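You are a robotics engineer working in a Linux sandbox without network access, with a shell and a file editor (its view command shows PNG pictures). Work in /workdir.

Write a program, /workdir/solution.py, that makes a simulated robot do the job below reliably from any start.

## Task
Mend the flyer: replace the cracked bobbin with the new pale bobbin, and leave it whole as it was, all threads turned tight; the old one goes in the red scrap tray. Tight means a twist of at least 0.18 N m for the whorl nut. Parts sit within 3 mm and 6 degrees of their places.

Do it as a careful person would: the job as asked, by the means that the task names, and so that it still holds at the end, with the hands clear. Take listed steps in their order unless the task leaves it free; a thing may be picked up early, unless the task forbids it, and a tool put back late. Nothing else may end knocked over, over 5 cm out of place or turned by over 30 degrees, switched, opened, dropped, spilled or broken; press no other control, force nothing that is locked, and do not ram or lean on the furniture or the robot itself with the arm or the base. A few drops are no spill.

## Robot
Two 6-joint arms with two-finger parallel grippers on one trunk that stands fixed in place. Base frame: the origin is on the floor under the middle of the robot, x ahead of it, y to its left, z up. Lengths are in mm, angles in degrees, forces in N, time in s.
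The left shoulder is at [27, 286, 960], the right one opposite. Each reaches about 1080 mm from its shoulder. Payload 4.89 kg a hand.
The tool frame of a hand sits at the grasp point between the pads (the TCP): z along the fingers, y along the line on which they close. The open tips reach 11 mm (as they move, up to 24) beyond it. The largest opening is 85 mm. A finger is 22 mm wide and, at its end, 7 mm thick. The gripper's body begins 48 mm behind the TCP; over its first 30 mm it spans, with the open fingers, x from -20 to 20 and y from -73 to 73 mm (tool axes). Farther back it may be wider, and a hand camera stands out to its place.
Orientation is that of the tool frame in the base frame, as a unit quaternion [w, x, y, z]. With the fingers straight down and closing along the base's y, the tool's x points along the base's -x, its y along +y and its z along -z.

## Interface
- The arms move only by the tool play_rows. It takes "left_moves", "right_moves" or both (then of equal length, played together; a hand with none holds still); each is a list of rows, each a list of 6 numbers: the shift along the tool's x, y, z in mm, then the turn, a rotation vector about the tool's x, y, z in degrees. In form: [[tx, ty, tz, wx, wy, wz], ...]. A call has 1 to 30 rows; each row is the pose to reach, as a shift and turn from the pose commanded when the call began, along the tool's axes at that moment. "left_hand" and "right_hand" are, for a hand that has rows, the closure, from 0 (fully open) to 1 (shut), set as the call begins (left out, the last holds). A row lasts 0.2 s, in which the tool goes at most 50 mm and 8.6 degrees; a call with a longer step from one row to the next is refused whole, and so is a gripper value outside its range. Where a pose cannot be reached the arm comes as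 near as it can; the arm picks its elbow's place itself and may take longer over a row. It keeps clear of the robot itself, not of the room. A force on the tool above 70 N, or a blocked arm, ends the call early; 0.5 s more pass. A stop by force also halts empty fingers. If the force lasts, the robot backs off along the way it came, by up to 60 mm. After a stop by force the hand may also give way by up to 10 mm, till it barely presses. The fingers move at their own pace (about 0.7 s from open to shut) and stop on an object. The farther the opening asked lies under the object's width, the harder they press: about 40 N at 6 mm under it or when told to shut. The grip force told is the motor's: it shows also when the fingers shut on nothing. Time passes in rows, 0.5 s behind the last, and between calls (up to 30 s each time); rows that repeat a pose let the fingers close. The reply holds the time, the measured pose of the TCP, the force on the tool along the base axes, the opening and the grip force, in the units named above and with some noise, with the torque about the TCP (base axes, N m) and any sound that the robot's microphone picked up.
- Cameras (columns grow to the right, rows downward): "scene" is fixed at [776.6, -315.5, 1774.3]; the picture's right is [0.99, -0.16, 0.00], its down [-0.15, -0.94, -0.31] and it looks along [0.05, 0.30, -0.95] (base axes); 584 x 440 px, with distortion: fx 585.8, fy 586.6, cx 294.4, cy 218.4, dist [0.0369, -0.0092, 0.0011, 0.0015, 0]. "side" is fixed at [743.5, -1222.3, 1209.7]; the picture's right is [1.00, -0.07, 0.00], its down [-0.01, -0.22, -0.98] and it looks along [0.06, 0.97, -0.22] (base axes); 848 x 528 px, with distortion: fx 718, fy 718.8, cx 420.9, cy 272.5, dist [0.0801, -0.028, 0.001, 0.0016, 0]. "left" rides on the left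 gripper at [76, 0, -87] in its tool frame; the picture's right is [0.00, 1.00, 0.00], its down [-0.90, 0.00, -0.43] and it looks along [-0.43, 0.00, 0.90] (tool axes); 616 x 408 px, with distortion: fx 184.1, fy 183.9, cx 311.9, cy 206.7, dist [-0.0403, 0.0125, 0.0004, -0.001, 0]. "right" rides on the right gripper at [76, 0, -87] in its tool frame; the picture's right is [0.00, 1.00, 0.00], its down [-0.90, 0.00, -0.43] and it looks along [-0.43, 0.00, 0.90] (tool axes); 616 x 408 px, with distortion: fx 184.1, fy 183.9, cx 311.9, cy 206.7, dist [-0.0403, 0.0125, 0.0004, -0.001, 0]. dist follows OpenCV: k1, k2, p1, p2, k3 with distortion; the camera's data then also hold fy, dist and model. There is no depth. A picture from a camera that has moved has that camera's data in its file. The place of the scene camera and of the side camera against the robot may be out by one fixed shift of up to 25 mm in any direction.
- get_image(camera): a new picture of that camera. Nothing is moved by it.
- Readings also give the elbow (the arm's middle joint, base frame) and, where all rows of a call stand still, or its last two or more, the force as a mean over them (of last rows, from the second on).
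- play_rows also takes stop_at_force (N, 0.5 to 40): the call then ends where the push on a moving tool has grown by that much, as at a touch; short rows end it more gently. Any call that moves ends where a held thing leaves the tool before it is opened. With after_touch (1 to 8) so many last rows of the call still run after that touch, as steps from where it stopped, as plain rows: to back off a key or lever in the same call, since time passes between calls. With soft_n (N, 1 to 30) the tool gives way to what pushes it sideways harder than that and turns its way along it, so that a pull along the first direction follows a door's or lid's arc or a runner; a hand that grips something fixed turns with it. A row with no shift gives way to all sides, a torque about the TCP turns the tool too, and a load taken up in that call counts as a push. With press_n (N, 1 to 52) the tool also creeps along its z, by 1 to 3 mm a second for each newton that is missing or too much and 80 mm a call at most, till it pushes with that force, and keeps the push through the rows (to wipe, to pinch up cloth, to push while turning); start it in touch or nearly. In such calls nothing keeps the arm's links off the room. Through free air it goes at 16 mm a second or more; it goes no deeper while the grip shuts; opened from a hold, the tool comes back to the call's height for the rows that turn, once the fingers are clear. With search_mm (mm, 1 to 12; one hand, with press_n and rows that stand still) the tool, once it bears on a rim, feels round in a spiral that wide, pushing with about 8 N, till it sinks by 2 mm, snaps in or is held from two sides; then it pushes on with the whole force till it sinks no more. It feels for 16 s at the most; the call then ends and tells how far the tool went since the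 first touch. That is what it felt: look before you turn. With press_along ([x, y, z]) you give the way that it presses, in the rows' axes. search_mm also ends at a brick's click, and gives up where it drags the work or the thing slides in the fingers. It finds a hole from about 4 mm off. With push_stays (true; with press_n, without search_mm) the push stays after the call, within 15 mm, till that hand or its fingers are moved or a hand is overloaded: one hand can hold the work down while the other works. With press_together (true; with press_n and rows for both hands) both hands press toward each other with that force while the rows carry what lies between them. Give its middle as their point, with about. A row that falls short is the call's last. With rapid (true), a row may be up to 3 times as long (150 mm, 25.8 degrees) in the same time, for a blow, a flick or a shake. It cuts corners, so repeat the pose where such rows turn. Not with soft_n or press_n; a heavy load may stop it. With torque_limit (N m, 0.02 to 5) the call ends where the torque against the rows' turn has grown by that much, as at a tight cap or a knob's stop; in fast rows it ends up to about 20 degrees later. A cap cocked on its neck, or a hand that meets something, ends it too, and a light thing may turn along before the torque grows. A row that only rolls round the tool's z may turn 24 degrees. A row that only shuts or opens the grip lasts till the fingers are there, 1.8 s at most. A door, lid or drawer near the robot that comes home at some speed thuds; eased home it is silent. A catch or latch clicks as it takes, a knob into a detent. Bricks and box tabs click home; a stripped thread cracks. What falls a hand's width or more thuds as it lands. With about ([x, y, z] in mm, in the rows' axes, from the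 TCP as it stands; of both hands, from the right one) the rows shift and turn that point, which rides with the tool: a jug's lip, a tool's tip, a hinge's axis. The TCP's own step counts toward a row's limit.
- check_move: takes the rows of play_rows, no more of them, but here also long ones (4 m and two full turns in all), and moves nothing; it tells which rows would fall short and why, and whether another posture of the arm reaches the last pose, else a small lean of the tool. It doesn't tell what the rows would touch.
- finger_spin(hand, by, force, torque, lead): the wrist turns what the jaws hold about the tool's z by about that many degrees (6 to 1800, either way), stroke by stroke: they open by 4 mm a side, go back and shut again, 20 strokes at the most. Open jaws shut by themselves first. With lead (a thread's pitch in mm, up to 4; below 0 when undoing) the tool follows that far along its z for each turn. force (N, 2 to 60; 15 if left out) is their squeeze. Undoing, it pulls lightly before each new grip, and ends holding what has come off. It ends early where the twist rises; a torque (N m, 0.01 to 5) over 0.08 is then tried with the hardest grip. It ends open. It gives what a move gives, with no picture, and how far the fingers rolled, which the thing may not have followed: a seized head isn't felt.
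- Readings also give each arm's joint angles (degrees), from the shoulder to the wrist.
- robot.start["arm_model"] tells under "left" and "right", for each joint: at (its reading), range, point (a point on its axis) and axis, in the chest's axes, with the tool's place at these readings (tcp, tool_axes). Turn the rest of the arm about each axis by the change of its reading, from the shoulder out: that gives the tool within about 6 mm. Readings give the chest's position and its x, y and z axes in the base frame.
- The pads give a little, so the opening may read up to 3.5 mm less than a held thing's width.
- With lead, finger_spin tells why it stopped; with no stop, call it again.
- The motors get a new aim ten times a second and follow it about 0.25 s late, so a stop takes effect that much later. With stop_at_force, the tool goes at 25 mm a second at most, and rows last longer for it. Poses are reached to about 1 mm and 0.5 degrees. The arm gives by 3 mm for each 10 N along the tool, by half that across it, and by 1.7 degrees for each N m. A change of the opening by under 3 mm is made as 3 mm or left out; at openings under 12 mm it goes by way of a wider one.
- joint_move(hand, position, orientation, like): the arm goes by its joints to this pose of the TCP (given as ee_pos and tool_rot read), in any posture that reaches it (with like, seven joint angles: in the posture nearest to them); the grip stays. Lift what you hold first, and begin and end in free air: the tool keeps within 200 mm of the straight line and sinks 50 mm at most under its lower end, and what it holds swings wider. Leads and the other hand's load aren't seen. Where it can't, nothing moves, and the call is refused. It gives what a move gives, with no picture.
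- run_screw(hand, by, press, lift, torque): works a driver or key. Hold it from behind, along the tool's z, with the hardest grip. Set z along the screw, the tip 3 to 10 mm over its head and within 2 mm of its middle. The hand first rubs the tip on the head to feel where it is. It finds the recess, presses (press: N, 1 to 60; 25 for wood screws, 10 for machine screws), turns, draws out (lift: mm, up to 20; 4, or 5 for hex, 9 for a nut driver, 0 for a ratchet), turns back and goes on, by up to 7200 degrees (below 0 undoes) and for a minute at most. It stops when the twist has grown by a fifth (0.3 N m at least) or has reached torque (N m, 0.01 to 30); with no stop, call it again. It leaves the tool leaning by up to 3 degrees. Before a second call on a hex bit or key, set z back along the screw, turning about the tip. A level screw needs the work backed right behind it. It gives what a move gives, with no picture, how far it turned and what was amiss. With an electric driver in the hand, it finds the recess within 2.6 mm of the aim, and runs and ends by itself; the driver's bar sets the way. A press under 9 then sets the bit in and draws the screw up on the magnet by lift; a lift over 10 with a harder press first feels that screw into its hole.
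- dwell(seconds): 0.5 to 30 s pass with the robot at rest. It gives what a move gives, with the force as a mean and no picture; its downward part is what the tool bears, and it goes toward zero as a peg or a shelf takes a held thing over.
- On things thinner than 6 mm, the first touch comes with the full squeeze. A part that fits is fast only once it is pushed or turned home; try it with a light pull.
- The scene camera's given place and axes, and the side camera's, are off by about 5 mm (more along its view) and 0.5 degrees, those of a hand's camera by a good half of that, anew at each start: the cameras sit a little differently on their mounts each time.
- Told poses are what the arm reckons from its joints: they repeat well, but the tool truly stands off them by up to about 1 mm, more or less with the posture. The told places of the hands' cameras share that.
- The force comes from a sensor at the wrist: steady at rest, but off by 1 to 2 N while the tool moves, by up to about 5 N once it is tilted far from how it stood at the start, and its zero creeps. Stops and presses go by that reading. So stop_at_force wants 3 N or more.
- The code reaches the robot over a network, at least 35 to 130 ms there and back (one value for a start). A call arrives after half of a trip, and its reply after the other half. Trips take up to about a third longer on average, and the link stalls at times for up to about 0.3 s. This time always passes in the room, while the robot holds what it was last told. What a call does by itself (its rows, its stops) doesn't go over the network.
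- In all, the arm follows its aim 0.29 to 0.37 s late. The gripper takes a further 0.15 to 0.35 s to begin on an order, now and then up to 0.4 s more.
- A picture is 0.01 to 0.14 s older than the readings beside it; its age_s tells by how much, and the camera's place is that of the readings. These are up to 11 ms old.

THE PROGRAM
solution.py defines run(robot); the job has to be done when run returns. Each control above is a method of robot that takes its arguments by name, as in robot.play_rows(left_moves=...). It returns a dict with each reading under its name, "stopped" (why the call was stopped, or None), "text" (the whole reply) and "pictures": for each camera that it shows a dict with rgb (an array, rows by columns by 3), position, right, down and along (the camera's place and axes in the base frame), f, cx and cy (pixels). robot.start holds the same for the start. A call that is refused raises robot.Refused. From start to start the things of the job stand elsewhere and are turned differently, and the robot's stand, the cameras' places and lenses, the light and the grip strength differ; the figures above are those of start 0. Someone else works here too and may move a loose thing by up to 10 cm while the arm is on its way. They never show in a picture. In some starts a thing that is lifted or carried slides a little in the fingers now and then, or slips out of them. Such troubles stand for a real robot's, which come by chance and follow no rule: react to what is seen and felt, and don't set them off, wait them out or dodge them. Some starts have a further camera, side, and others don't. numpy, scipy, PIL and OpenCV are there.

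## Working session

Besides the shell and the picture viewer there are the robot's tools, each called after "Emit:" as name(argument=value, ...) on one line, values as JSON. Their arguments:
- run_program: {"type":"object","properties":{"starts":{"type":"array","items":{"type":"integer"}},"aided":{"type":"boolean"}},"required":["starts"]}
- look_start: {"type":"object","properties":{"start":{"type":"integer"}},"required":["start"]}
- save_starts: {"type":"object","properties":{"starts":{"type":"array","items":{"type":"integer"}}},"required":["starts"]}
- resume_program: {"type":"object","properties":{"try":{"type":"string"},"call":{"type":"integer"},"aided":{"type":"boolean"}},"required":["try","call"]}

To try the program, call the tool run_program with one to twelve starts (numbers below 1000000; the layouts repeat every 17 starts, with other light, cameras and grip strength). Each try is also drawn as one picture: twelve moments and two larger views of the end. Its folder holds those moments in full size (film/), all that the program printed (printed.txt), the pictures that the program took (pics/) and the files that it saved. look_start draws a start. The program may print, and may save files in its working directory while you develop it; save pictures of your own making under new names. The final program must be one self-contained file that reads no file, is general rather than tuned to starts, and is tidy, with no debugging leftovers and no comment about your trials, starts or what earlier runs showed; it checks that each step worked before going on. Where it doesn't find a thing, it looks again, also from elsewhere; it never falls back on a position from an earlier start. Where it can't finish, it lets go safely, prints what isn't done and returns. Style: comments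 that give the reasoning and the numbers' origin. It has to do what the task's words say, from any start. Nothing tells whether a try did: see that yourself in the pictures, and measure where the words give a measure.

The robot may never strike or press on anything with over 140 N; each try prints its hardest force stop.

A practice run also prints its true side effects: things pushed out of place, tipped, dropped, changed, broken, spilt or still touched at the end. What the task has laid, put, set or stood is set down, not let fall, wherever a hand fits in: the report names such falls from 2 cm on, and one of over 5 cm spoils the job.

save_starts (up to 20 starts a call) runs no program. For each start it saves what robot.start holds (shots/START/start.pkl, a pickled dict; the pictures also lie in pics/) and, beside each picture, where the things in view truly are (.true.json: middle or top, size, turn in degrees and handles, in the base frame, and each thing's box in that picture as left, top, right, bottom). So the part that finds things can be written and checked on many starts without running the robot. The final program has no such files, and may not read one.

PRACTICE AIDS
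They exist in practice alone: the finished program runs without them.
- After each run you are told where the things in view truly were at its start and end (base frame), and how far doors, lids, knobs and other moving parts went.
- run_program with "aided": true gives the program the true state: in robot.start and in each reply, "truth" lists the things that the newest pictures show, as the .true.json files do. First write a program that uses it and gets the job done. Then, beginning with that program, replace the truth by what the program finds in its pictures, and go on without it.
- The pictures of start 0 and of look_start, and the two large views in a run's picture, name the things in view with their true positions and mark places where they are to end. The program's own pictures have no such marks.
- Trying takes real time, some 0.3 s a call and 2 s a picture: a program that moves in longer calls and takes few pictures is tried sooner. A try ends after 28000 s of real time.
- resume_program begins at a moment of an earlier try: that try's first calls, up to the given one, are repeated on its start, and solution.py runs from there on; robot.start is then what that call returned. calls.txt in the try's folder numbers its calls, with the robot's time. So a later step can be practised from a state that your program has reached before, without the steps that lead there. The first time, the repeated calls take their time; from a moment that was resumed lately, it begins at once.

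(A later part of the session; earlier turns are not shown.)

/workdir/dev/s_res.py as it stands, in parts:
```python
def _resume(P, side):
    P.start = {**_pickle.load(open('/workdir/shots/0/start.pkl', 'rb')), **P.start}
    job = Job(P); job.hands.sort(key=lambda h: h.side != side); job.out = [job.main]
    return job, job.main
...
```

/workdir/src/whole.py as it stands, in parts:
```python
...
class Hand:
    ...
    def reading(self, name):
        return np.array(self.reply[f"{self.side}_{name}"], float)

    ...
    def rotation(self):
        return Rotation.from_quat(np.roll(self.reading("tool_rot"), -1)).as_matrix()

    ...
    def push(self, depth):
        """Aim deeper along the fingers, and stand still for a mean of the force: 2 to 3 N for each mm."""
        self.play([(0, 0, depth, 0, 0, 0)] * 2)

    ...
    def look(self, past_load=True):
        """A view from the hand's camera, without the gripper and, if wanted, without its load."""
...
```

```bash
cd /workdir && cat src/a_vision.py
```

```text
"""Mend the spinning flyer: swap its cracked bobbin for the pale one.

The flyer stands on a wooden block with its spindle upright. The leaflet beside it gives the
stack, from below: bobbin, nylon spacer, grooved whorl (wide step down), whorl nut (collar down).
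One hand unscrews the nut, parks nut, whorl and spacer on the work board, stands the cracked
bobbin in the scrap tray, builds the stack up again and tightens the nut by the wrist's torque.
The other hand only helps with a part that has rolled out of reach or landed upside down.

Things are found by fitting their known outlines to the edges in the pictures.
Lengths are in mm, angles in degrees, forces in N and torques in N m; places are in the base frame.
"""
from contextlib import suppress
from dataclasses import dataclass
from functools import cached_property, lru_cache
from itertools import count, product

import cv2
import numpy as np
from scipy.optimize import least_squares
from scipy.spatial.transform import Rotation

UP = np.array([0.0, 0.0, 1.0])

# The workplace. Sizes are (length, width, height).
BOARD_SIZE = (700.0, 340.0, 8.0)
BLOCK_SIZE = (150.0, 110.0, 28.0)       # the flyer's wooden block; the spindle is at its middle
BLOCK_TOP = 30.0                        # 2 mm above its rounded edges
TRAY_SIZE = (128.0, 128.0, 30.0)
TRAY_FLOOR = 4.0
LEAFLET_FOOT = (25.0, 130.0)            # it stands somewhere that far behind the board
LEAFLET_LEAN = 25.0
WORK_HEIGHT = 748.0                     # the board on a 740 mm table: a guess until it is touched
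SPINDLE_TIP = 177.0                     # above the board
# What a hand must keep off, as (height of the top, size): spindle, U-shaped frame, the thumb screw
# on either side, and the block, taken 6 mm lower so that a part lying on it can still be gripped.
FLYER_BULK = ((SPINDLE_TIP, (10, 10, 150)), (121, (128, 18, 80)), (22, (16, 136, 22)), (24, (150, 110, 24)))

# The nut.
PITCH, THREAD_LENGTH = 1.0, 6.0         # M6, right-handed
STROKE = 329.0                          # nearly all that the wrist can turn
TIGHT = 0.30                            # 0.18 is asked; the nut keeps four fifths, and readings scatter by 0.03
TIGHTER = 0.37                          # the aim, unless weak fingers slip over the nut's corners before
HOLD_DOWN = 4.5                         # a push of 9 N: by its weight alone the flyer slips at 0.4 N m

# The hands.
PARKED = np.array([420.0, 470.0, 1180.0])       # the left hand, before its shoulder and out of the way
MEETING = np.array([500.0, 0.0, 1130.0])        # where the hands meet, with their wrists above the flyer
STANDOFF = 45.0                                 # the straight way to and from a part
LANDING = 10.0                                  # the last of the way down, which is gone by feel
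ATTEMPTS = 7

# The share of a part's outline that must lie on edges: a part gives 0.5 to 0.9, clutter under 0.3.
LIKELY = 0.42

# Colours, as ranges of log(red / green), log(green / blue) and log(brightness / the board's),
# after the camera's cast is taken out by the board's blue. White is (0, 0).
BOARD_TINT = np.array([-0.25, -0.19])
BLUE = ((-0.60, -0.12), (-0.40, -0.06), (-1.2, 0.45))
WOOD = ((0.08, 0.30), (0.20, 0.42), (-0.25, 0.7))
RED = ((0.60, 2.00), (-0.10, 0.30), (-2.5, 0.1))


class Stuck(Exception):
    """The job cannot go on; the text says why."""


class Setback(Exception):
    """A step has failed in a way that a new look and another try may mend."""


class Snag(Setback):
    """A hand has met something that it didn't reckon with."""


class FellShort(Setback):
    """An arm could not follow the way that it was given."""


# ------------------------------------------------------------------------------------ geometry

def unit(vectors):
    return vectors / np.maximum(np.linalg.norm(vectors, axis=-1, keepdims=True), 1e-9)


def bearing(degrees):
    """The level unit vector that points this many degrees left of the base's x."""
    return np.array([np.cos(np.radians(degrees)), np.sin(np.radians(degrees)), 0.0])


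def azimuth(vector):
    return float(np.degrees(np.arctan2(vector[1], vector[0])))


def apart(a, b):
    """Level distance."""
    return np.linalg.norm(np.asarray(a)[..., :2] - np.asarray(b)[..., :2], axis=-1)


def at_height(point, z):
    return np.array([point[0], point[1], z], float)


def square_grid(half, step):
    ticks = np.arange(-(half // step), half // step + 1) * step
    return np.stack(np.meshgrid(ticks, ticks, [0.0]), axis=-1)[:, :, 0]


@dataclass
class Box:
    """An upright box, by the middle of its top face."""
    top: np.ndarray
    yaw: float
    size: tuple

    @property
    def axes(self):
        return np.array([bearing(self.yaw), bearing(self.yaw + 90), UP])

    def inset(self, points):
        """How far points lie inside the outline, seen from above (below 0: outside)."""
        local = np.abs((points - self.top) @ self.axes[:2].T)
        return (np.array(self.size[:2]) / 2 - local).min(axis=-1)

    def distance(self, points):
        """Signed distance of points from the box."""
        half = np.array(self.size) / 2
        beyond = np.abs((points - self.top + half[2] * UP) @ self.axes.T) - half
        return np.linalg.norm(np.maximum(beyond, 0), axis=-1) + np.minimum(beyond.max(axis=-1), 0)

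    def outline(self):
        """Points and tangents along the edges of the top face."""
        along = np.linspace(-0.9, 0.9, 25)[:, None]
        a, b = self.axes[:2] * np.array(self.size[:2])[:, None] / 2
        points = np.vstack([a + along * b, along * b - a, b + along * a, along * a - b])
        return self.top + points, np.repeat(unit(np.array([b, a])), 2 * len(along), axis=0)


@dataclass
class Pose:
    """Where a round part is: its middle, and its axis from foot to top."""
    centre: np.ndarray
    axis: np.ndarray

    @property
    def lean(self):
        return float(np.degrees(np.arccos(np.clip(self.axis[2], -1, 1))))


@dataclass
class Hold(Pose):
    """How a part is held: its pose in the tool frame, and its width between the fingers."""
    width: float
    clearance: float = 8.0      # on either side, as the open fingers come

    @property
    def opening(self):
        return self.width + 2 * self.clearance


@dataclass(frozen=True)
class Part:
    """A turned part with a bore. Heights along its axis count from its middle."""
    name: str
    steps: tuple        # (from, to, radius) of each cylinder, from the foot up
    bore: float         # radius
    colour: tuple
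    seat: float         # height of its middle above the board when it is on the spindle
    rim: float          # height of the middle of the rim that the fingers take
    bite: float         # how far the fingertips go past that: they stay 2.5 mm or more off its foot
    reversible: bool    # both ends are alike

    @property
    def half(self):
        return self.steps[-1][1]

    @property
    def radius(self):
        return max(radius for _, _, radius in self.steps)

    def depth_below(self, axis):
        """How far its lowest point lies under its middle."""
        level = np.sqrt(max(0.0, 1 - axis[2] ** 2))
        return max(r * level - z * axis[2] for low, high, r in self.steps for z in (low, high))

    def distance(self, pose, points):
        """Signed distance of points from the part (a little short off its corners)."""
        offset = points - pose.centre
        z = offset @ pose.axis
        r = np.sqrt(np.maximum((offset ** 2).sum(axis=-1) - z ** 2, 0))
        return np.min([np.maximum(r - radius, np.maximum(low - z, z - high))
                       for low, high, radius in self.steps], axis=0)

    def hides(self, pose, points, eye):
        """Which of the points the part hides from the eye."""
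        way = np.arange(1.5, np.linalg.norm(points - pose.centre, axis=1).max() + 50, 1.5)
        rays = points[:, None] + way[:, None] * unit(eye - points)[:, None]
        return (self.distance(pose, rays) < -0.3).any(axis=1)

    def circles(self, pose, eye, rings, each=32):
        """Points and tangents of the circles (height, radius) about the axis."""
        side = unit(np.cross(pose.axis, eye - pose.centre))
        angles = np.linspace(0, 2 * np.pi, each, endpoint=False)[:, None]
        radial = np.cos(angles) * np.cross(side, pose.axis) + np.sin(angles) * side
        points = np.vstack([pose.centre + z * pose.axis + r * radial for z, r in rings])
        return points, np.tile(np.cross(pose.axis, radial), (len(rings), 1))

    def outline(self, pose, eye):
        """Points and tangents of all that draws an edge: mouths of the bore, corners, flanks."""
        rings = [(-self.half, self.bore), (self.half, self.bore)]
        radii = [0] + [radius for _, _, radius in self.steps] + [0]
        for (low, high, radius), below, above in zip(self.steps, radii, radii[2:]):
            rings += [(z, radius) for z, next_to in ((low, below), (high, above)) if radius > next_to]
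        points, tangents = self.circles(pose, eye, rings)
        across = np.cross(pose.axis, eye - pose.centre)
        side, front = unit(across), unit(np.cross(across, pose.axis))
        flanks = []
        for (low, high, radius), sign in product(self.steps, (-1, 1)):
            cos = min(1.0, radius / max(np.linalg.norm(across), 1e-9))
            radial = cos * front + sign * np.sqrt(1 - cos ** 2) * side
            flanks += [pose.centre + z * pose.axis + radius * radial
                       for z in np.arange(low + 1.5, high, 3.0)]
        return np.vstack([points, flanks]), np.vstack([tangents, [pose.axis] * len(flanks)])

    def skin(self, pose, eye):
        """Points of the surface that show its colour to the eye, away from the outline."""
        sight = unit(eye - pose.centre)
        patches = []
        if abs(sight @ pose.axis) > 0.4:
            end = -1 if sight @ pose.axis > 0 else 0
            z = np.sign(sight @ pose.axis) * self.half
            patches.append(self.circles(pose, eye, [(z, (self.steps[end][2] + self.bore) / 2)], 16)[0])
        if abs(sight @ pose.axis) < 0.7:
            rings = [(z, r) for low, high, r in self.steps for z in np.arange(low + 3, high - 1, 3.0)]
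            patches.append(self.circles(pose, eye, rings, 1)[0])
        return np.vstack(patches)

    def resting_axes(self):
        """The ways in which it can lie on a level surface."""
        lying = [bearing(a) for a in range(0, 180 if self.reversible else 360, 12)]
        return [UP] + ([] if self.reversible else [-UP]) + lying

    def leaning_axes(self):
        """The other ways, so closely spaced that its corners move by 10 mm from one to the next."""
        rings = int(np.ceil(np.hypot(self.radius, self.half) * np.pi / 2 / 10))
        leans = np.arange(1, rings) * np.pi / 2 / rings
        axes = [np.cos(lean) * UP + np.sin(lean) * bearing(angle) for lean in leans
                for angle in np.linspace(0, 360, int(4 * rings * np.sin(lean)) + 1, endpoint=False)]
        return axes if self.reversible else axes + [-axis for axis in axes]


BOBBIN_STEPS = ((-40, -31.5, 28), (-31.5, 31.5, 11), (31.5, 40, 28))
OLD_BOBBIN = Part("cracked bobbin", BOBBIN_STEPS, bore=5.7, seat=96, rim=35.5, bite=11, reversible=True,
                  colour=((0.02, 0.18), (0.02, 0.17), (-1.0, 0.25)))
NEW_BOBBIN = Part("pale bobbin", BOBBIN_STEPS, bore=5.7, seat=96, rim=35.5, bite=11, reversible=True,
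                  colour=((-0.03, 0.23), (0.05, 0.40), (0.0, 0.9)))
SPACER = Part("nylon spacer", ((-4, 4, 12.9),), bore=5.8, seat=140, rim=0.5, bite=2, reversible=True,
              colour=((-0.09, 0.07), (-0.07, 0.09), (-0.2, 1.0)))
WHORL = Part("grooved whorl", ((-9, -2, 28), (-2, 9, 20.4)), bore=3.8, seat=154, rim=-4, bite=2,
             reversible=False, colour=((0.26, 0.65), (0.12, 0.42), (-1.0, 0.25)))
NUT = Part("whorl nut", ((-7, -3, 8), (-3, 7, 12.6)), bore=3.8, seat=170, rim=2, bite=6,
           reversible=False, colour=((-0.10, 0.30), (0.13, 1.10), (-0.9, 1.2)))


# -------------------------------------------------------------------------------------- seeing

class View:
    """A picture with its camera. mount corrects the told place (mm) and axes (degrees)."""
    DIRECTIONS = 8      # edges are told apart by their direction, in so many classes

    def __init__(self, picture, mount=np.zeros(6)):
        self.picture, self.mount = picture, mount
        self.axes = np.array([picture["right"], picture["down"], picture["along"]], float)
        self.eye = picture["position"] + mount[:3] @ self.axes
        self.image = cv2.GaussianBlur(np.asarray(picture["rgb"], np.float32), (0, 0), 0.6)
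        self.open = np.zeros(self.image.shape[:2], np.uint8)     # 1 where the room shows
        self.open[2:-2, 2:-2] = 1

    def mask(self, corners):
        """Leave out what lies behind the convex body with these corners."""
        hull = cv2.convexHull(self.project(corners).round().astype(np.int32))
        cv2.fillConvexPoly(self.open, hull, 0)
        cv2.polylines(self.open, [hull], True, 0, 3)

    def project(self, points, mount=None):
        mount = self.mount if mount is None else mount
        seen = (points - self.picture["position"]) @ self.axes.T - mount[:3]
        seen = seen @ Rotation.from_rotvec(mount[3:], degrees=True).as_matrix()
        depth = np.maximum(seen[..., 2], 1.0)
        x, y = np.clip(seen[..., 0] / depth, -3, 3), np.clip(seen[..., 1] / depth, -3, 3)
        k1, k2, p1, p2, k3 = self.picture.get("dist", np.zeros(5))
        r2 = np.minimum(x * x + y * y, 5.0)     # the lens model holds only within the picture
        gain = 1 + r2 * (k1 + r2 * (k2 + r2 * k3))
        u = x * gain + 2 * p1 * x * y + p2 * (r2 + 2 * x * x)
        v = y * gain + p1 * (r2 + 2 * y * y) + 2 * p2 * x * y
        return np.stack([self.picture["cx"] + self.picture["f"] * u,
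                         self.picture["cy"] + self.picture.get("fy", self.picture["f"]) * v], axis=-1)

    def pixel_size(self, point):
        return max((point - self.eye) @ self.axes[2], 50.0) / self.picture["f"]

    def read(self, layer, pixels):
        """Nearest values of a layer, which may be finer than the picture."""
        scale = layer.shape[0] / self.open.shape[0]
        index = ((pixels + 0.5) * scale).astype(int)
        return layer[index[..., 1].clip(0, layer.shape[0] - 1), index[..., 0].clip(0, layer.shape[1] - 1)]

    @cached_property
    def tint(self):
        """Each pixel in the terms of the colour ranges. The largest blue patch is the board.

        In warm light the board looks nearly grey, but it is still the bluest large thing in view.
        """
        red, green, blue = np.log(self.image + 5).transpose(2, 0, 1)
        tint = np.dstack([red - green, green - blue, green])
        smooth = cv2.blur(tint, (5, 5))
        blueness, lit = -smooth[..., :2].sum(axis=2), smooth[..., 2] > np.median(green) - 0.7
        bluish = lit & (blueness > min(0.27, np.percentile(blueness[lit], 97) - 0.2))
        _, labels, stats, _ = cv2.connectedComponentsWithStats(bluish.astype(np.uint8))
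        board = labels == 1 + stats[1:, cv2.CC_STAT_AREA].argmax()
        return tint - np.median(smooth[board], axis=0) + (*BOARD_TINT, 0)

    def likeness(self, colour):
        """1 where a pixel has the colour, fading to 0 outside its ranges."""
        low, high = np.array(colour).T
        beyond = np.maximum(0, np.maximum(low - self.tint, self.tint - high)) / (0.04, 0.04, 0.15)
        if high[2] > 0.6:       # a light thing may be burnt out: first its red, then all its colour
            beyond[self.image[..., 0] > 245, 0] = 0
            beyond[self.image[..., 1] > 245] = 0
        return np.exp(-0.5 * (beyond ** 2).sum(axis=-1)).astype(np.float32)

    @cached_property
    def edge_distance(self):
        """Pixels to the nearest edge of each direction, on a grid of half pixels."""
        fine = cv2.resize(self.image, None, fx=2, fy=2, interpolation=cv2.INTER_CUBIC)
        dx, dy = cv2.Sobel(fine, cv2.CV_32F, 1, 0), cv2.Sobel(fine, cv2.CV_32F, 0, 1)
        channel = (dx ** 2 + dy ** 2).argmax(axis=2)[..., None]
        dx, dy = (np.take_along_axis(d, channel, 2)[..., 0] for d in (dx, dy))
        # Sobel gives 4 for one grey level a pixel here; the grain stays under 4 levels.
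        edges = cv2.Canny(dx.astype(np.int16), dy.astype(np.int16), 16, 28, L2gradient=True) > 0
        direction = np.arctan2(dy, dx) / np.pi
        layers = []
        for k in range(self.DIRECTIONS):
            alike = np.abs((direction - k / self.DIRECTIONS + 0.5) % 1 - 0.5) < 1.1 / self.DIRECTIONS
            distance = cv2.distanceTransform((~(edges & alike)).astype(np.uint8), cv2.DIST_L2, 3)
            layers.append(np.minimum(distance / 2, 99).astype(np.float16))
        return layers

    def normals(self, points, tangents, mount=None):
        """Normals of an outline in the picture, as long as 1 mm of it looks there."""
        along = 10 * (self.project(points + 0.1 * tangents, mount) - self.project(points, mount))
        return np.column_stack([-along[:, 1], along[:, 0]])

    def edge_match(self, points, tangents, shifts, slack):
        """For each shift of an outline, the share of it within about slack pixels of an edge.

        The direction that fares worst counts, or any narrow strip would pass for a lying disc.
        """
        normals = self.normals(points, tangents)
        angles = np.arctan2(normals[:, 1], normals[:, 0])
        classes = np.round(angles / np.pi * self.DIRECTIONS) % self.DIRECTIONS
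        pixels = self.project(shifts[:, None] + points)
        misses = np.zeros(pixels.shape[:2])
        for k, layer in enumerate(self.edge_distance):
            misses[:, classes == k] = self.read(layer, pixels[:, classes == k])
        shown = self.read(self.open, pixels)
        directions = np.arange(self.DIRECTIONS) * np.pi / self.DIRECTIONS
        weights = np.linalg.norm(normals, axis=1)[:, None] * np.cos(angles[:, None] - directions) ** 2
        hits = (np.exp(-0.5 * (misses / slack) ** 2) * shown) @ weights
        return (hits / np.maximum(shown @ weights, 0.6 * weights.sum(axis=0) + 1e-9)).min(axis=1)

    def snap(self, points, tangents, reach, mount=None):
        """The strongest edge within reach pixels across the outline, at each of its points.

        Gives the edges' pixels and the outline's normals, which are zero where there is no edge.
        """
        pixels, normals = self.project(points, mount), unit(self.normals(points, tangents, mount))
        offsets = np.arange(-reach - 0.75, reach + 0.8, 0.25)
        lines = (pixels[:, None] + offsets[:, None] * normals[:, None]).astype(np.float32)
        colours = cv2.remap(self.image, lines[..., 0], lines[..., 1], cv2.INTER_CUBIC)
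        slope = np.linalg.norm(colours[:, 4:] - colours[:, :-4], axis=2)
        inner = slope[:, 1:-1]
        peaks = inner * (inner >= slope[:, :-2]) * (inner >= slope[:, 2:])
        edges = pixels + offsets[3:-3][peaks.argmax(axis=1)][:, None] * normals
        found = (peaks.max(axis=1) > 6) * self.read(self.open, edges) * self.read(self.open, pixels)
        return edges, normals * found[:, None]


def fit_edges(views, model, shown, spread, reaches, mount=lambda change: None):
    """The change of a model's numbers that lays its outline on the edges in all the views.

    model(change, view) gives points and tangents, shown(change, view, points) those not hidden.
    spread is how far each number may be off; reaches are the search widths of the rounds.
    """
    change = np.zeros(len(spread))
    for reach in reaches:
        targets = []
        for view in views:
            points, tangents = model(change, view)
            edges, normals = view.snap(points, tangents, reach, mount(change))
            targets.append((view, edges, normals * shown(change, view, points)[:, None]))

        def misses(trial, targets=targets):
            across = [((view.project(model(trial, view)[0], mount(trial)) - edges) * normals).sum(axis=1)
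                      for view, edges, normals in targets]
            return np.concatenate(across + [0.3 * trial / spread] * 4)

        change = least_squares(misses, change, loss="cauchy", f_scale=max(0.4, reach / 3),
                               diff_step=None, xtol=1e-3, ftol=1e-4).x
    return change


def find_box(view, colour, size, top, radius, yaws, allowed=None):
    """The box within radius of top that has the colour inside its edges and not outside, or None."""
    step, band = 3.0, 12.0
    margin = np.hypot(size[0], size[1]) / 2 + band
    grid = top + square_grid(radius + margin, step)
    pixels = view.project(grid)
    plan = (view.read(view.likeness(colour), pixels) - 0.5) * view.read(view.open, pixels)
    usable = (apart(grid, top) <= radius) & (True if allowed is None else allowed(grid))
    best, found = 0.25, None    # a clear box gives 0.6 to 0.8, a half hidden one 0.3
    for yaw in yaws:
        inset = Box(np.zeros(3), yaw, size).inset(square_grid(margin, step))
        inside, outside = (inset > 0) & (inset < band), (inset <= 0) & (inset > -band)
        kernel = inside / inside.sum() - outside / outside.sum()
        match = np.where(usable, cv2.filter2D(plan.astype(np.float32), -1, kernel), -1)
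        if match.max() > best:
            best, found = match.max(), Box(grid.reshape(-1, 3)[match.argmax()].copy(), yaw, size)
    return found


def match_part(view, part, pose, shifts=np.zeros((1, 3)), slack=0.8, likeness=None):
    """How well the part's outline and colour agree with the view (0 to 1), for each shift."""
    likeness = view.likeness(part.colour) if likeness is None else likeness
    colour = view.read(likeness, view.project(shifts[:, None] + part.skin(pose, view.eye))).mean(axis=1)
    match = np.zeros(len(shifts))
    likely = colour > 0.25
    if likely.any():
        points, tangents = part.outline(pose, view.eye)
        shown = ~part.hides(pose, points, view.eye)
        match[likely] = view.edge_match(points[shown], tangents[shown], shifts[likely], slack)
    return match * np.minimum(1, colour / 0.7)


def agreement(views, part, pose):
    """The match that two of the views reach; glare, shade or other things may spoil the rest."""
    return sorted(match_part(view, part, pose)[0] for view in views)[-2]


def best_along(views, part, pose, line, rises):
    """The pose, shifted along a line by that one of the rises which suits the views best."""
    shifts = np.outer(rises, line / line[2])
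    match = sum(match_part(view, part, pose, shifts, 2.5) for view in views)
    return Pose(pose.centre + shifts[match.argmax()], pose.axis)


def fit_part(views, part, pose, shifts, swings, reaches=(3, 1.5, 1.5)):
    """Refine a pose. Each of shifts moves its middle and each of swings its axis, by as much as
    they may be off."""
    ways = np.array([[*shift, 0, 0, 0] for shift in shifts] + [[0, 0, 0, *swing] for swing in swings])

    def moved(change):
        return Pose(pose.centre + change @ ways[:, :3], unit(pose.axis + change @ ways[:, 3:]))

    return moved(fit_edges(views, lambda change, view: part.outline(moved(change), view.eye),
                           lambda change, view, points: ~part.hides(moved(change), points, view.eye),
                           np.ones(len(ways)), reaches))


def fit_resting(views, part, pose, reaches=(3, 1.5, 1.5)):
    """Refine a pose that keeps its height and its lean."""
    return fit_part(views, part, pose, 10 * np.eye(3)[:2], [0.2 * np.cross(UP, pose.axis)], reaches)


def guess_part(view, part, near, radius, axes, floor, slack=1.3):
    """The three likeliest poses of the part within radius of near, right to about slack pixels.

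    floor(points) is the height of what it would lie on. The outline changes with the line of
    sight, so it is drawn anew for each tile of the area.
    """
    likeness = view.likeness(part.colour) * view.open
    tile = 60.0
    tiles = near + square_grid(radius + tile / 2 - 1, tile).reshape(-1, 3)
    found = []
    for middle in tiles[apart(tiles, near) < radius + tile / 2]:
        middle = at_height(middle, floor(middle))
        step = 1.15 * slack * view.pixel_size(middle + part.half * UP)
        shifts = square_grid((tile + step) / 2, step).reshape(-1, 3)
        shifts[:, 2] = floor(middle + shifts) - middle[2]
        for axis in axes:
            centre = middle + part.depth_below(axis) * UP
            match = match_part(view, part, Pose(centre, axis), shifts, slack, likeness)
            if match.max() > 0:
                found.append((match.max(), Pose(centre + shifts[match.argmax()], axis)))
    poses = []
    for _, pose in sorted(found, key=lambda entry: -entry[0]):
        if len(poses) < 3 and not any(apart(pose.centre, other.centre) < 10
                                      and pose.axis @ other.axis > 0.8 for other in poses):
            poses.append(pose)
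    return poses


def search_part(view, part, near, radius, axes, floor):
    """The likeliest poses of a part that rests on the floor, refined, each as (match, pose)."""
    poses = [fit_resting([view], part, pose, (2, 1.5))
             for pose in guess_part(view, part, near, radius, axes, floor)]
    return [(match_part(view, part, pose)[0], pose) for pose in poses]


def best_of(matches, enough=LIKELY):
    """The pose with the best match, if that is good enough; else None."""
    match, pose = max(matches, key=lambda entry: entry[0], default=(0, None))
    return pose if match > enough else None
```

```bash
cd /workdir && cat src/c_bench.py; cat dev/build.sh; cat dev/s_res.py; cat dev/s_x.py; ls runs | tail -30; ls runs/033_start216
```

```text
# ------------------------------------------------------------------------------- the workplace

class Bench:
    """What is known of the workplace, and the choices that follow from it."""

    def __init__(self, board, flyer, tray):
        self.board, self.flyer, self.tray = board, flyer, tray
        # The heights of the parts on the spindle, and the poses of the others.
        self.stack, self.loose = {part: part.seat for part in (OLD_BOBBIN, SPACER, WHORL, NUT)}, {}
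        self.snags = []     # where a hand was as it met something

    @classmethod
    def seen_in(cls, view):
        """The bench if the view shows board, flyer and tray, else None."""
        middle = view.eye + view.axes[2] * (WORK_HEIGHT - view.eye[2]) / view.axes[2][2]
        board = find_box(view, BLUE, BOARD_SIZE, middle, 450, range(0, 180, 2))
        if not board:
            return None
        flyer, tray = (find_box(view, colour, size, board.top + size[2] * UP, 380, range(0, 180, 4),
                                lambda points: board.inset(points) > 0)
                       for colour, size in ((WOOD, BLOCK_SIZE), (RED, TRAY_SIZE)))
        if not (flyer and tray):
            return None
        bench = cls(board, flyer, tray)
        pose = best_of(search_part(view, NEW_BOBBIN, board.top, 400, [UP], lambda _: bench.level))
        if pose:
            bench.loose[NEW_BOBBIN] = pose
        return bench

    @property
    def level(self):
        return self.board.top[2]

    def set_level(self, level):
        rise = level - self.level
        for point in [self.board.top, self.flyer.top, self.tray.top] + [p.centre for p in self.loose.values()]:
            point[2] += rise

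    def on_spindle(self, height):
        return at_height(self.flyer.top, self.level + height)

    def seat(self, part):
        return Pose(self.on_spindle(part.seat), UP)

    @property
    def poses(self):
        return {part: Pose(self.on_spindle(height), UP) for part, height in self.stack.items()} | self.loose

    def forget(self, part):
        self.stack.pop(part, None)
        self.loose.pop(part, None)

    def remember(self, part, pose):
        if apart(pose.centre, self.flyer.top) < part.bore:
            self.stack[part] = max(part.seat, pose.centre[2] - self.level)
        else:
            self.loose[part] = pose

    def in_tray(self, part):
        return self.tray.inset(self.poses[part].centre) > part.radius

    def floor(self, points, margin=0.0):
        """The height of block, tray floor, board or table under the points."""
        over = [box.inset(points) > -margin for box in (self.flyer, self.tray, self.board)]
        return self.level + np.select(over, [BLOCK_TOP, TRAY_FLOOR, 0], -BOARD_SIZE[2])

    def resting(self, part, point, axis=UP, above=0.0):
        return Pose(at_height(point, self.floor(point) + part.depth_below(axis) + above), axis)

    def room(self, points, but=None):
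        """The distance of the points from all that stands on the board, but for one part."""
        fixed = [Box(self.on_spindle(top), self.flyer.yaw, size).distance(points) for top, size in FLYER_BULK]
        walls = np.maximum(np.abs(self.tray.inset(points) - 2) - 2, points[..., 2] - self.tray.top[2])
        parts = [part.distance(pose, points) for part, pose in self.poses.items() if part is not but]
        return np.min(fixed + [walls] + parts, axis=0)

    @property
    def backward(self):
        return self.board.axes[1] * np.sign(self.board.axes[1] @ self.board.top)

    def behind(self, points):
        """How far the points lie behind the board's far edge."""
        return (points - self.board.top) @ self.backward - BOARD_SIZE[1] / 2

    def before_leaflet(self, points, free=0.0):
        """The least distance of the points from the leaflet, if the table is free so far behind the board."""
        lean = np.radians(LEAFLET_LEAN)
        return ((np.clip(free, *LEAFLET_FOOT) - self.behind(points)) * np.cos(lean)
                + (points[..., 2] - self.level) * np.sin(lean))

    def room_at(self, part, pose, points):
        """The distance of the points from all but the part at pose, behind which the leaflet must be."""
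        free = self.behind(pose.centre) + part.radius + 4
        return np.minimum(self.room(points, part), self.before_leaflet(points, free))

    def in_sight(self, points, view):
        rays = points[:, None] + np.arange(6.0, 220, 4)[:, None] * unit(view.eye - points)[:, None]
        return (self.room(rays).min(axis=1) > 0) & (view.read(view.open, view.project(points)) > 0)

    def fit_box(self, rough, views):
        """A box refined by its edges, as (match, box)."""
        def moved(change):
            return Box(rough.top + (*change[:2], 0), rough.yaw + change[2], rough.size)

        def match(view):
            shown = self.in_sight(points, view)
            return view.edge_match(points[shown], tangents[shown], np.zeros((1, 3)), 1.0)[0]

        fine = moved(fit_edges(views, lambda change, view: moved(change).outline(),
                               lambda change, view, points: self.in_sight(points, view),
                               np.array([10, 10, 5]), (5, 3, 1.5, 1.5)))
        points, tangents = fine.outline()
        return np.median([match(view) for view in views]), fine

    def track(self, box, colour, views):
        """Follow a box, which may have been moved by 100 mm; False if the views don't show it.

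        It is tried where it was and where its colour shows. A true fit matches by 0.75 or more.
        """
        guesses = [box] + [find_box(view, colour, box.size, box.top, 130, box.yaw + np.arange(-40, 41, 4))
                           for view in views]
        found = best_of((self.fit_box(guess, views) for guess in guesses if guess), 0.6)
        if found:
            box.top, box.yaw = found.top, found.yaw
        return bool(found)

    def news(self, part, before, now):
        """The places where the part's colour has turned up between two views, the largest first."""
        grid = self.board.top + square_grid(600, 2)
        grid[..., 2] = self.floor(grid) + part.half
        changed = (np.abs(cv2.blur(now.tint - before.tint, (3, 3))) > (0.07, 0.07, 0.15)).any(axis=2)
        fresh = (changed & (now.likeness(part.colour) > 0.3)) * now.open
        plan = cv2.morphologyEx(now.read(fresh, now.project(grid)), cv2.MORPH_OPEN, np.ones((3, 3)))
        _, _, stats, middles = cv2.connectedComponentsWithStats(cv2.dilate(plan, np.ones((7, 7))))
        largest = 1 + np.argsort(-stats[1:, cv2.CC_STAT_AREA])
        places = [grid[int(row), int(column)] for column, row in middles[largest]]
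        return [place for place in places if self.behind(place) < LEAFLET_FOOT[1]
                and all(apart(place, pose.centre) > other.radius for other, pose in self.loose.items())]

    def possible(self, part, pose):
        """Whether something could bear the part there (unlike its picture on the leaflet), and no
        other part is known to be in that place."""
        support = min(self.room(pose.centre), pose.centre[2] - self.floor(pose.centre, part.radius))
        # Two bobbins keep their middles 39 mm apart, even if they lie flange to barrel.
        taken = any(other.distance(there, pose.centre) < 0
                    or other.steps is part.steps and np.linalg.norm(there.centre - pose.centre) < 39
                    for other, there in self.poses.items())
        return support < np.hypot(part.radius, part.half) + 3 and not taken

    def find(self, part, views, near):
        """The part's pose, if two of the views agree on it within 30 mm of near; else None."""
        level, rough, floors = [], [], [self.floor]
        if apart(near, self.flyer.top) < 60:        # it may hang on the spindle, or lie on the stack
            rough += [self.seat(part), best_along(views, part, self.seat(part), UP, range(0, 110, 2))]
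            level += rough
            floors += [lambda _, top=self.level + height + other.half: top
                       for other, height in self.stack.items()]
        for view in views:
            for floor in floors:
                level += guess_part(view, part, near, 30, part.resting_axes(), floor)
            # One view leaves open how high a propped part lies: the others settle that.
            guesses = guess_part(view, part, near, 30, part.resting_axes() + part.leaning_axes(), self.floor, 2.5)
            rough += [best_along(views, part, pose, view.eye - pose.centre, range(-30, 50, 2)) for pose in guesses]
        # Mostly it lies level. A pose in which it is propped on something must fit clearly better.
        fitted = ([(1.0, fit_resting(views, part, pose)) for pose in level]
                  + [(0.88, fit_part(views, part, pose, 10 * np.eye(3), 0.2 * np.eye(3), (4, 2.5, 1.5)))
                     for pose in rough])
        found = best_of((credit * agreement(views, part, pose), pose)
                        for credit, pose in fitted if self.possible(part, pose))
        if found and part.reversible and found.axis[2] < 0:
            return Pose(found.centre, -found.axis)
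        return found

    def free_spot(self, part, hands):
        """A spot on the board with room around it, off the edges and in reach of the hands."""
        spots = self.board.top + square_grid(350, 15).reshape(-1, 3)
        spots = spots[self.board.inset(spots) > 45]
        slack = np.array([min(hand.slack(spot + height * UP) for hand in hands for height in (20, 285))
                          for spot in spots])
        room = np.min([self.room(spots + 4 * UP, part)] + [apart(spots, snag) for snag in self.snags], axis=0)
        merit = (np.minimum(room, 110) + 3 * np.minimum(room, 70) + 3 * np.minimum(slack, 20)
                 + 0.6 * np.minimum(self.board.inset(spots), 130) - 0.1 * apart(spots, self.flyer.top))
        return spots[merit.argmax()]

    def way_out(self, part):
        """The level shift that takes a part farthest from what is around it."""
        pose = self.loose[part]
        ways = 35 * np.array([bearing(angle) for angle in range(0, 360, 15)])
        points = pose.centre + np.linspace(0.3, 1, 4)[:, None, None] * ways
        room = np.minimum(self.room_at(part, pose, points), np.abs(self.board.inset(points)))
        return ways[room.sum(axis=0).argmax()]

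    def ease(self, hand, part, pose, held, position, rotation):
        """How well the hand can get to a tool pose at the part: the more the better; 0 if not.

        Without a hold, the fingers are shut.
        """
        pointing, roll = rotation[:, 2], hand.roll(position, rotation)
        back = position - STANDOFF * pointing
        way = [position, (position + back) / 2, back, at_height(back, max(back[2], self.travel_height(part)))]
        slack = min(hand.slack(place, pointing) for place in way)
        # A loaded hand has to make do with the hold it has got, so its margins are 4 mm less.
        leeway = 4.0 if hand.load else 0.0
        if slack + leeway < 12 or abs(roll) > Hand.ROLL_LIMIT:
            return 0.0
        gaps = [held.opening, held.width - 3] if held else [0]
        shape = np.vstack([hand_spheres(gap) for gap in gaps])
        spheres = np.vstack([np.column_stack([place + shape[:, :3] @ rotation.T, shape[:, 3]]) for place in way]
                            + [hand.arm_spheres(place, pointing) for place in way])
        points, radii = spheres[:, :3], spheres[:, 3] + 2.2 - leeway
        room = min(self.room_at(part, pose, points) - radii)
        room -= 4 * sum(apart(snag, position) < 30 for snag in self.snags)
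        if min(room, (points[:, 2] - radii - self.floor(points, 2)).min()) < 0:
            return 0.0
        # It also turns as little as it can; an empty hand leaves its wrist the most play.
        wanted = hand.roll(hand.position, hand.rotation) if hand.load else 0
        return min(room, 25) + min(slack, 200) / 20 + (360 - abs(roll - wanted)) / 20

    def approach(self, hand, part, pose, held):
        """The best tool pose for the part at pose, held so, or None. The fingers close about level."""
        spins = Rotation.from_rotvec(np.outer(range(0, 360, 15), pose.axis), degrees=True)
        closings = spins.apply(bearing(azimuth(pose.axis) + 90))
        choices = [tool_pose(pose, held, closing) for closing in closings if abs(closing[2]) < 0.6]
        ease = [self.ease(hand, part, pose, held, position, rotation) * (1 - abs(rotation[2, 1]))
                if rotation[2, 2] < -0.4 else 0 for position, rotation in choices]
        return choices[np.argmax(ease)] if max(ease) > 0 else None

    def plan(self, part, goals, hands, steepest=180):
        """A hand, a hold and one of the goals such that the part can be taken and put there."""
        pose = self.poses[part]
        for hand, held in product(hands, holds(part, pose.lean, steepest)):
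            if self.approach(hand, part, pose, held):
                for goal in goals:
                    if self.approach(hand, part, goal, held):
                        return hand, held, goal
        return None

    def travel_height(self, load=None):
        """The height of the TCP at which the hand and its load pass over the spindle."""
        return self.level + SPINDLE_TIP + max(60, 25 + 2 * load.half if load else 0)


def holds(part, lean=0.0, steepest=180):
    """Ways to hold a part that leans so; those with upright and widely opened fingers first.

    A hand that leans keeps its lower corner off the floor by taking the rim with that corner.
    A bobbin that has rolled against something leaves no room at its rim, but at its barrel.
    """
    def hold(pitch, height, radius, bite, shift, clearance):
        axis = np.array([np.sin(np.radians(pitch)), 0, -np.cos(np.radians(pitch))])
        return Hold((shift, 0, finger_reach(2 * radius) - bite) - height * axis, axis, 2 * radius, clearance)

    pitches = sorted(range(-steepest, steepest + 1, 10), key=lambda pitch: abs(abs(pitch) - lean))
    for clearance, pitch, bite, shift in product((8, 4), pitches, (part.bite, part.bite / 3), (0, -3, 3, -6, 6)):
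        yield hold(pitch, part.rim, part.radius, bite, shift, clearance)
    if part.steps is BOBBIN_STEPS:
        yield from (hold(pitch, 0, part.steps[1][2], 9, 0, 5) for pitch in pitches if 70 <= abs(pitch) <= 110)
#!/bin/bash
# build.sh [extra files appended]
cd /workdir; cat src/a_vision.py src/b_hand.py src/c_bench.py src/d_job.py > src/whole.py; cat src/whole.py "$@" > solution.py; python3 -m py_compile solution.py; wc -l solution.py
def _resume(P, side):
    P.start = {**_pickle.load(open('/workdir/shots/0/start.pkl', 'rb')), **P.start}
    job = Job(P); job.hands.sort(key=lambda h: h.side != side); job.out = [job.main]
    return job, job.main
def _tw(hand, a, n):
    M = []
    for i in range(n): hand.twist(a); M.append(int(round(100 * hand.reading('moment')[2])))
    return M
def _st(P, hand, tag, *a):
    hand.look(); n, f = P.T['whorl nut'], P.T['spinning flyer']
    print('@', tag, *a, 'F', hand.reading('contact_force'), 'gap', hand.gap, 'nut', n['centre'], n['yaw'], n['tilt'], 'flyer', f['centre'], f['yaw'])
def _pull(hand, n=3):
    F = []
    for i in range(n): hand.push(-1); F.append((float(hand.position[2]), float(hand.reading('contact_force')[2])))
    hand.push(n); return F
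def _rebuild(P, run, call):
    L = [e for e in _pickle.load(open(f'/workdir/runs/{run}/log.pkl', 'rb')) if e['n'] <= call]
    main = next(e['cam'] for e in L if 'calibrate' in e['tag'])
    job, hand = _resume(P, main); e = L[-1]
    b = job.bench = Bench(*[Box(t.copy(), y, s) for t, y, s in e['bench']])
    for h in job.hands:
        m = [x['mount'] for x in L if x['cam'] == h.side and x['mount'].any()]
        if m: h.mount, h.calibrated = m[-1], True
    job.out = [h for h in job.hands if h.side == e['cam']] or [hand]
    job.first_scene = View(L[0]['pic'], np.zeros(6))
    job.first_scene.mount[:3] = job.first_scene.axes @ (b.board.top - (Bench.seen_in(job.first_scene) or b).board.top)
    for part in (NUT, WHORL, SPACER, OLD_BOBBIN, NEW_BOBBIN):
        b.forget(part); b.remember(part, Pose(np.array(e['truth'][part.name]['centre']), UP))
    return job, hand, b
def _scenario(P):
    print(P.start['text'])
024_start114
024_start115
024_start116
024_start117
024_start118
025_start116
026_start116
027_start116
028_start116
029_start204
029_start205
029_start206
029_start207
029_start208
029_start209
029_start210
029_start211
029_start212
033_start209
033_start213
033_start214
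033_start215
033_start216
033_start217
033_start218
033_start219
033_start220
034_start214
034_start216
035_start216
calls.txt
film
film.png
pics
printed.txt
solution.py
```

```bash
cd /workdir && sed -n 155,260p runs/033_start216/calls.txt | cut -c1-230; cat runs/033_start216/printed.txt; cat dev/harness.py | head -80
```

```text
155 276.4 s play_rows
156 279.6 s play_rows
157 281.8 s play_rows
158 281.9 s get_image
159 283.2 s play_rows
160 284.8 s play_rows
161 287.1 s play_rows
162 287.2 s get_image
163 288.4 s play_rows
164 288.5 s get_image
165 288.9 s get_image
166 290.1 s play_rows
167 293.3 s play_rows
168 294.2 s play_rows
169 295.2 s play_rows
170 296.1 s play_rows
171 297.3 s play_rows
172 298.2 s play_rows
173 299.2 s play_rows
174 300.1 s play_rows
175 301.3 s play_rows
176 302.2 s play_rows
177 303.1 s play_rows
178 304.1 s play_rows
179 307.3 s play_rows
180 308.2 s play_rows
181 309.1 s play_rows
182 310.1 s play_rows
183 311.2 s play_rows
184 312.1 s play_rows
185 313.1 s play_rows
186 314.5 s play_rows
187 315.4 s play_rows
188 316.3 s play_rows
189 317.5 s play_rows
190 318.4 s play_rows
191 319.4 s play_rows
192 320.3 s play_rows
193 321.6 s play_rows
194 322.6 s play_rows
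195 323.5 s play_rows
196 324.4 s play_rows
197 325.6 s play_rows
198 326.5 s play_rows
199 327.4 s play_rows
200 328.4 s play_rows
201 329.5 s play_rows
202 330.4 s play_rows
203 331.4 s play_rows
204 332.3 s play_rows
205 333.9 s play_rows
206 334.8 s play_rows
207 335.8 s play_rows
208 336.9 s play_rows
209 337.9 s play_rows
210 338.8 s play_rows
211 339.7 s play_rows
212 340.9 s play_rows
213 341.8 s play_rows
214 342.7 s play_rows
215 343.7 s play_rows
216 345.1 s play_rows
217 346.0 s play_rows
218 346.9 s play_rows
219 348.1 s play_rows
220 349.0 s play_rows
221 349.9 s play_rows
222 350.9 s play_rows
223 352.2 s play_rows
224 353.1 s play_rows
225 354.1 s play_rows
226 355.0 s play_rows
227 356.6 s play_rows
228 357.6 s play_rows
229 358.5 s play_rows
230 359.4 s play_rows
231 360.5 s play_rows
232 361.5 s play_rows
233 362.4 s play_rows
234 363.4 s play_rows
235 365.6 s play_rows
236 366.6 s play_rows
237 367.5 s play_rows
238 368.4 s play_rows
239 369.6 s play_rows
240 370.6 s play_rows
241 371.5 s play_rows
242 372.4 s play_rows
243 374.0 s play_rows
244 375.0 s play_rows
245 375.9 s play_rows
246 377.0 s play_rows
247 377.9 s play_rows
248 378.9 s play_rows
249 379.8 s play_rows
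250 381.1 s play_rows
251 382.0 s play_rows
252 383.1 s play_rows
253 384.0 s play_rows
254 385.2 s play_rows
255 386.1 s play_rows
256 387.1 s play_rows
257 388.0 s play_rows
258 389.3 s play_rows
259 390.2 s play_rows
260 391.2 s play_rows
The whorl nut is turned on with 0.38 N m.
The flyer is mended, and the cracked bobbin is in the scrap tray.


# ======================================================================= development harness
import sys as _sys, pickle as _pickle, time as _time, traceback as _tb, functools as _ft
_plain_run = run
class _Proxy:
    def __init__(s, robot):
        s.r = robot; s.start = robot.start; s.Refused = robot.Refused; s.log = []; s.T = {}; s.last = robot.start; s.n = 0; s.job = None; s.hook = None
        s.note(robot.start)
    def note(s, r):
        t = r.get('truth')
        if t: s.T.update({x['name']: x for x in (t['things'] if isinstance(t, dict) else t)})
    def who(s):
        f = _sys._getframe(2); n = []
        while f:
            if f.f_code.co_name not in ('w', 'play', 'run', 'persist', 'look'): n.append(f.f_code.co_name)
            f = f.f_back
        return '<'.join(n[:3])
    def play_rows(s, **kw):
        side = 'left' if 'left_moves' in kw else 'right'
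        if s.hook: kw = s.hook(s, side, kw) or kw
        r = s.last = s.r.play_rows(**kw); s.n += 1; s.note(r)
        extra = [l for l in r['text'].split('\n') if not l.startswith(('left_', 'right_', 'chest', 'clock', 'right joints', 'left joints', 'stopped in row'))]
        print(f"   . {s.n} t{r['clock']} {side[0]} {s.who()} n{len(kw[side+'_moves'])} p{r[side+'_ee_pos']} F{r[side+'_contact_force']} M{r[side+'_moment'][2]} gap{r[side+'_finger_gap']}/{r[side+'_grip_force']} j{r[side+'_joint angles'][6]}", (r['stopped'] or '')[:60], *extra)
        if r['stopped'] and 'asked' not in r['stopped']: print('STOP', r['stopped'])
        for l in extra:
            if 'short' in l or 'heard' in l: print('NOTE', s.n, s.who(), l[:300])
        return r
    def get_image(s, camera):
        r = s.r.get_image(camera=camera); s.n += 1; s.note(r)
        h = {x.side: x for x in s.job.hands}.get(camera)
        s.log.append(dict(n=s.n, tag=s.who(), cam=camera, pic=r['pictures'][camera], truth=dict(s.T), p=h and h.position, R=h and h.rotation, gap=h and h.gap, mount=h.mount if h else np.zeros(6),
                          bench=s.job.bench and [(b.top.copy(), b.yaw, b.size) for b in (s.job.bench.board, s.job.bench.flyer, s.job.bench.tray)]))
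        return r
def _show(v):
    if isinstance(v, Part): return v.name
    if isinstance(v, Hold): return f'Hold({v.centre.round(1)},{v.axis.round(2)},{v.width},{v.clearance})'
    if isinstance(v, Pose): return f'Pose({v.centre.round(1)},{v.axis.round(2)})'
    if isinstance(v, Box): return f'Box({v.top.round(1)},{v.yaw:.1f})'
    if isinstance(v, Hand): return v.side
    if isinstance(v, (list, tuple)): return '[' + ','.join(filter(None, map(_show, v))) + ']'
    if isinstance(v, (View, Job, Bench)) or callable(v): return ''
    if isinstance(v, (np.ndarray, float)): return str(np.round(v, 2))
    return str(v)
def _trace(P, owner, name):
    f = getattr(owner, name)
    def w(*a, **k):
        n0 = P.n
        r = f(*a, **k)
        part = next((x for x in a if isinstance(x, Part)), None) or next((x.load for x in a if isinstance(x, Hand) and x.load), None)
        t = part and P.T.get(part.name)
        more = f"truth {t['centre']} {t['tilt']}" if t else ''
        if name == 'track': a = a[:2]
        if name == 'plan': a = (a[1], len(a[2]), *a[3:])
        if name == 'calibrate': more = f"mount {a[1].mount.round(2)} {_show(a[0].bench.flyer)} {_show(a[0].bench.board)} truth {P.T.get('whorl nut', {}).get('centre')}"
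        if name in ('follow_slide', 'pick') and a[1].load: more += f' held {_show(a[1].held)} at {a[1].load_pose.centre.round(1)}'
        print(f"[{n0}-{P.n} t{P.last['clock']}] {name}{_show(a)} -> {_show(r)} {more}")
        return r
    setattr(owner, name, w)
def _prepare(robot):
    _sys.stdout = open('out.txt', 'w', buffering=1); np.set_printoptions(suppress=True, linewidth=200)
    P = _Proxy(robot)
    init = Job.__init__
    def w(s, r): init(s, r); P.job = s
    Job.__init__ = w
    for n in 'calibrate watch_part pick set_down slide_on follow_slide locate drag_clear hand_over rearrange unscrew screw_on'.split(): _trace(P, Job, n)
    for n in 'track plan free_spot news find'.split(): _trace(P, Bench, n)
    return P
def run(robot):
    P = _prepare(robot); t0 = _time.process_time()
    P.hook = globals().get('_hook')
    try: globals().get('_scenario', _plain_run)(P)
    except Exception: _tb.print_exc(file=_sys.stdout); print('CRASH')
    finally:
        print('cpu', round(_time.process_time() - t0), 'calls', P.n, 'pics', len(P.log), 'clock', P.last['clock'])
        _pickle.dump(P.log, open('log.pkl', 'wb'))
```

```bash
cd /workdir && cat > dev/s_x.py <<'EOF'
def _scenario(P):
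    job, hand = _resume(P, 'right')
    def st(tag):
        hand.look()
        b, f = P.T['pale bobbin'], P.T['spinning flyer']
        print('@', tag, 'p', hand.position, 'F', hand.reading('contact_force'), 'M', hand.reading('moment'), 'bob', b['centre'], b['tilt'], 'flyer', f['centre'], f['yaw'])
    st('start'); print(list(P.T)); print(P.T['pale bobbin']); print(hand.rotation.round(3))
    hand.push(0); st('rest')
    hand.push(-3); st('up3')
    for i in range(8):
        hand.push(1.5); st('down')
    print(P.last['text'])
    hand.push(-12); st('up')
EOF
dev/build.sh dev/harness.py dev/s_res.py dev/s_x.py
```

```text
1736 solution.py
```

Emit:
resume_program(try="033_start216", call=167, aided=true)

```text
start 216: the program ran to its end; ended at 307 s after 23 calls; force stops 0; side effects: flyer bobbin is still touched; picture: runs/036_start216/film.png
truly, at the start (base frame, mm): spinning flyer middle [608.0, -58.0, 836.0], turned -71.0 degrees; pale bobbin middle [707.0, 117.0, 788.0], turned -81.0 degrees; nylon spacer middle [614.0, -56.0, 888.0], turned -71.0 degrees; grooved whorl middle [614.0, -56.0, 902.0], turned -71.0 degrees; whorl nut middle [614.0, -56.0, 918.0], turned -71.0 degrees; cracked bobbin middle [614.0, -56.0, 844.0], turned -71.0 degrees; red scrap tray top [907.0, -182.0, 752.0], turned -134.0 degrees; blue work board middle [699.0, -52.0, 744.0], turned -44.0 degrees
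truly, at the end (base frame, mm): spinning flyer middle [607.0, -57.0, 836.0], turned -71.0 degrees; pale bobbin middle [613.0, -54.0, 934.0], turned -18.0 degrees; nylon spacer middle [459.0, 70.0, 752.0], turned -56.0 degrees; grooved whorl middle [789.0, -65.0, 757.0], turned -71.0 degrees; whorl nut middle [563.0, 130.0, 755.0], turned 3.0 degrees; cracked bobbin middle [904.0, -182.0, 792.0], turned -86.0 degrees; red scrap tray top [907.0, -182.0, 752.0], turned -134.0 degrees; blue work board middle [699.0, -52.0, 744.0], turned -44.0 degrees; scrap tray middle [907.0, -182.0, 763.0], turned -44.0 degrees; flyer leaflet middle [988.0, 131.0, 873.0], turned -57.0 degrees
```

```bash
cd /workdir && grep -v '^   \.' runs/036_start216/out.txt | cut -c1-260
```

```text
@ start p [613.5 -53.9 975.1] F [ 1.  -0.4  0.3] M [-0.05  0.18  0.  ] bob [614.0, -54.0, 931.0] 0 flyer [607.0, -57.0, 836.0] -71.0
['spinning flyer', 'pale bobbin', 'nylon spacer', 'grooved whorl', 'whorl nut', 'cracked bobbin', 'red scrap tray', 'blue work board', 'scrap tray', 'flyer leaflet']
{'name': 'pale bobbin', 'centre': [614.0, -54.0, 931.0], 'size': [56.0, 53.0, 80.0], 'yaw': -18.0, 'tilt': 0, 'foot_top_z': [891.0, 971.0]}
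[[ 0.006 -1.     0.   ]
 [-1.    -0.006 -0.006]
 [ 0.006  0.    -1.   ]]
@ rest p [613.5 -53.9 975.2] F [1.  0.  0.5] M [ 0.    0.15 -0.01] bob [614.0, -54.0, 931.0] 0 flyer [607.0, -57.0, 836.0] -71.0
@ up3 p [613.4 -54.  978.2] F [ 0.1  0.7 -0.5] M [-0.1  -0.01  0.02] bob [614.0, -54.0, 934.0] 0 flyer [607.0, -57.0, 836.0] -71.0
@ down p [613.5 -54.  976.9] F [ 0.2  0.2 -0.2] M [-0.04  0.    0.01] bob [614.0, -54.0, 933.0] 0 flyer [607.0, -57.0, 836.0] -71.0
@ down p [613.3 -53.9 975.2] F [0.  0.2 1.5] M [-0.08  0.01  0.01] bob [614.0, -54.0, 931.0] 0 flyer [607.0, -57.0, 836.0] -71.0
@ down p [613.2 -54.  974.9] F [ 0.  -0.3  2.9] M [-0.15  0.05  0.01] bob [613.0, -54.0, 931.0] 0 flyer [607.0, -57.0, 836.0] -71.0
@ down p [613.2 -54.5 972.4] F [-0.4 -0.6  0. ] M [-0.1   0.03  0.  ] bob [613.0, -54.0, 928.0] 0 flyer [607.0, -57.0, 836.0] -71.0
@ down p [613.3 -54.  971.8] F [-0.4 -2.1  1.5] M [-0.25  0.08  0.01] bob [613.0, -54.0, 928.0] 0 flyer [607.0, -57.0, 836.0] -71.0
@ down p [613.1 -54.5 969.7] F [ 0.  -0.8  0.7] M [-0.11  0.1   0.01] bob [613.0, -54.0, 925.0] 0 flyer [607.0, -57.0, 836.0] -71.0
@ down p [613.  -54.2 967.9] F [-0.1 -1.1  0.9] M [-0.07  0.08  0.01] bob [613.0, -54.0, 924.0] 0 flyer [607.0, -57.0, 836.0] -71.0
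@ down p [613.  -53.9 967.1] F [-0.4 -1.6  1.2] M [-0.35  0.05 -0.01] bob [613.0, -54.0, 923.0] 1 flyer [607.0, -57.0, 836.0] -71.0
clock: 305.4
left_ee_pos: [419.6, 469.4, 1180.3]
left_tool_rot: [0.0, -0.256, 0.967, 0.0]
left_contact_force: [0.0, -0.6, -0.9]
left_moment: [0.1, -0.01, 0.0]
left_finger_gap: 85.1
left_grip_force: 0.1
left_joint angles: [-29.5, -20.5, 0.0, 101.1, 80.5, 90.0, 0.2]
left_elbow: [-66.1, 340.9, 1357.9]
right_ee_pos: [613.0, -53.9, 967.1]
right_tool_rot: [0.004, 0.709, -0.705, 0.004]
right_contact_force: [-0.4, -1.6, 1.2]
right_moment: [-0.35, 0.05, -0.01]
right_finger_gap: 53.3
right_grip_force: 32.8
right_joint angles: [22.1, 25.5, 0.0, 84.5, 109.7, 90.6, -68.2]
right_elbow: [226.9, -345.0, 1344.0]
right joints allow a turn about the tool's z of: [240.0, -100.0]
chest position: [-0.0, -0.1, 960.0]
chest axes: [[1.0, 0.0, 0.0], [0.0, 1.0, 0.0001], [0.0, -0.0001, 1.0]]
@ up p [612.9 -54.2 978.1] F [ 0.6  0.3 -0.6] M [-0.04  0.09 -0.02] bob [613.0, -54.0, 934.0] 0 flyer [607.0, -57.0, 836.0] -71.0
cpu 0 calls 23 pics 12 clock 306.6
```

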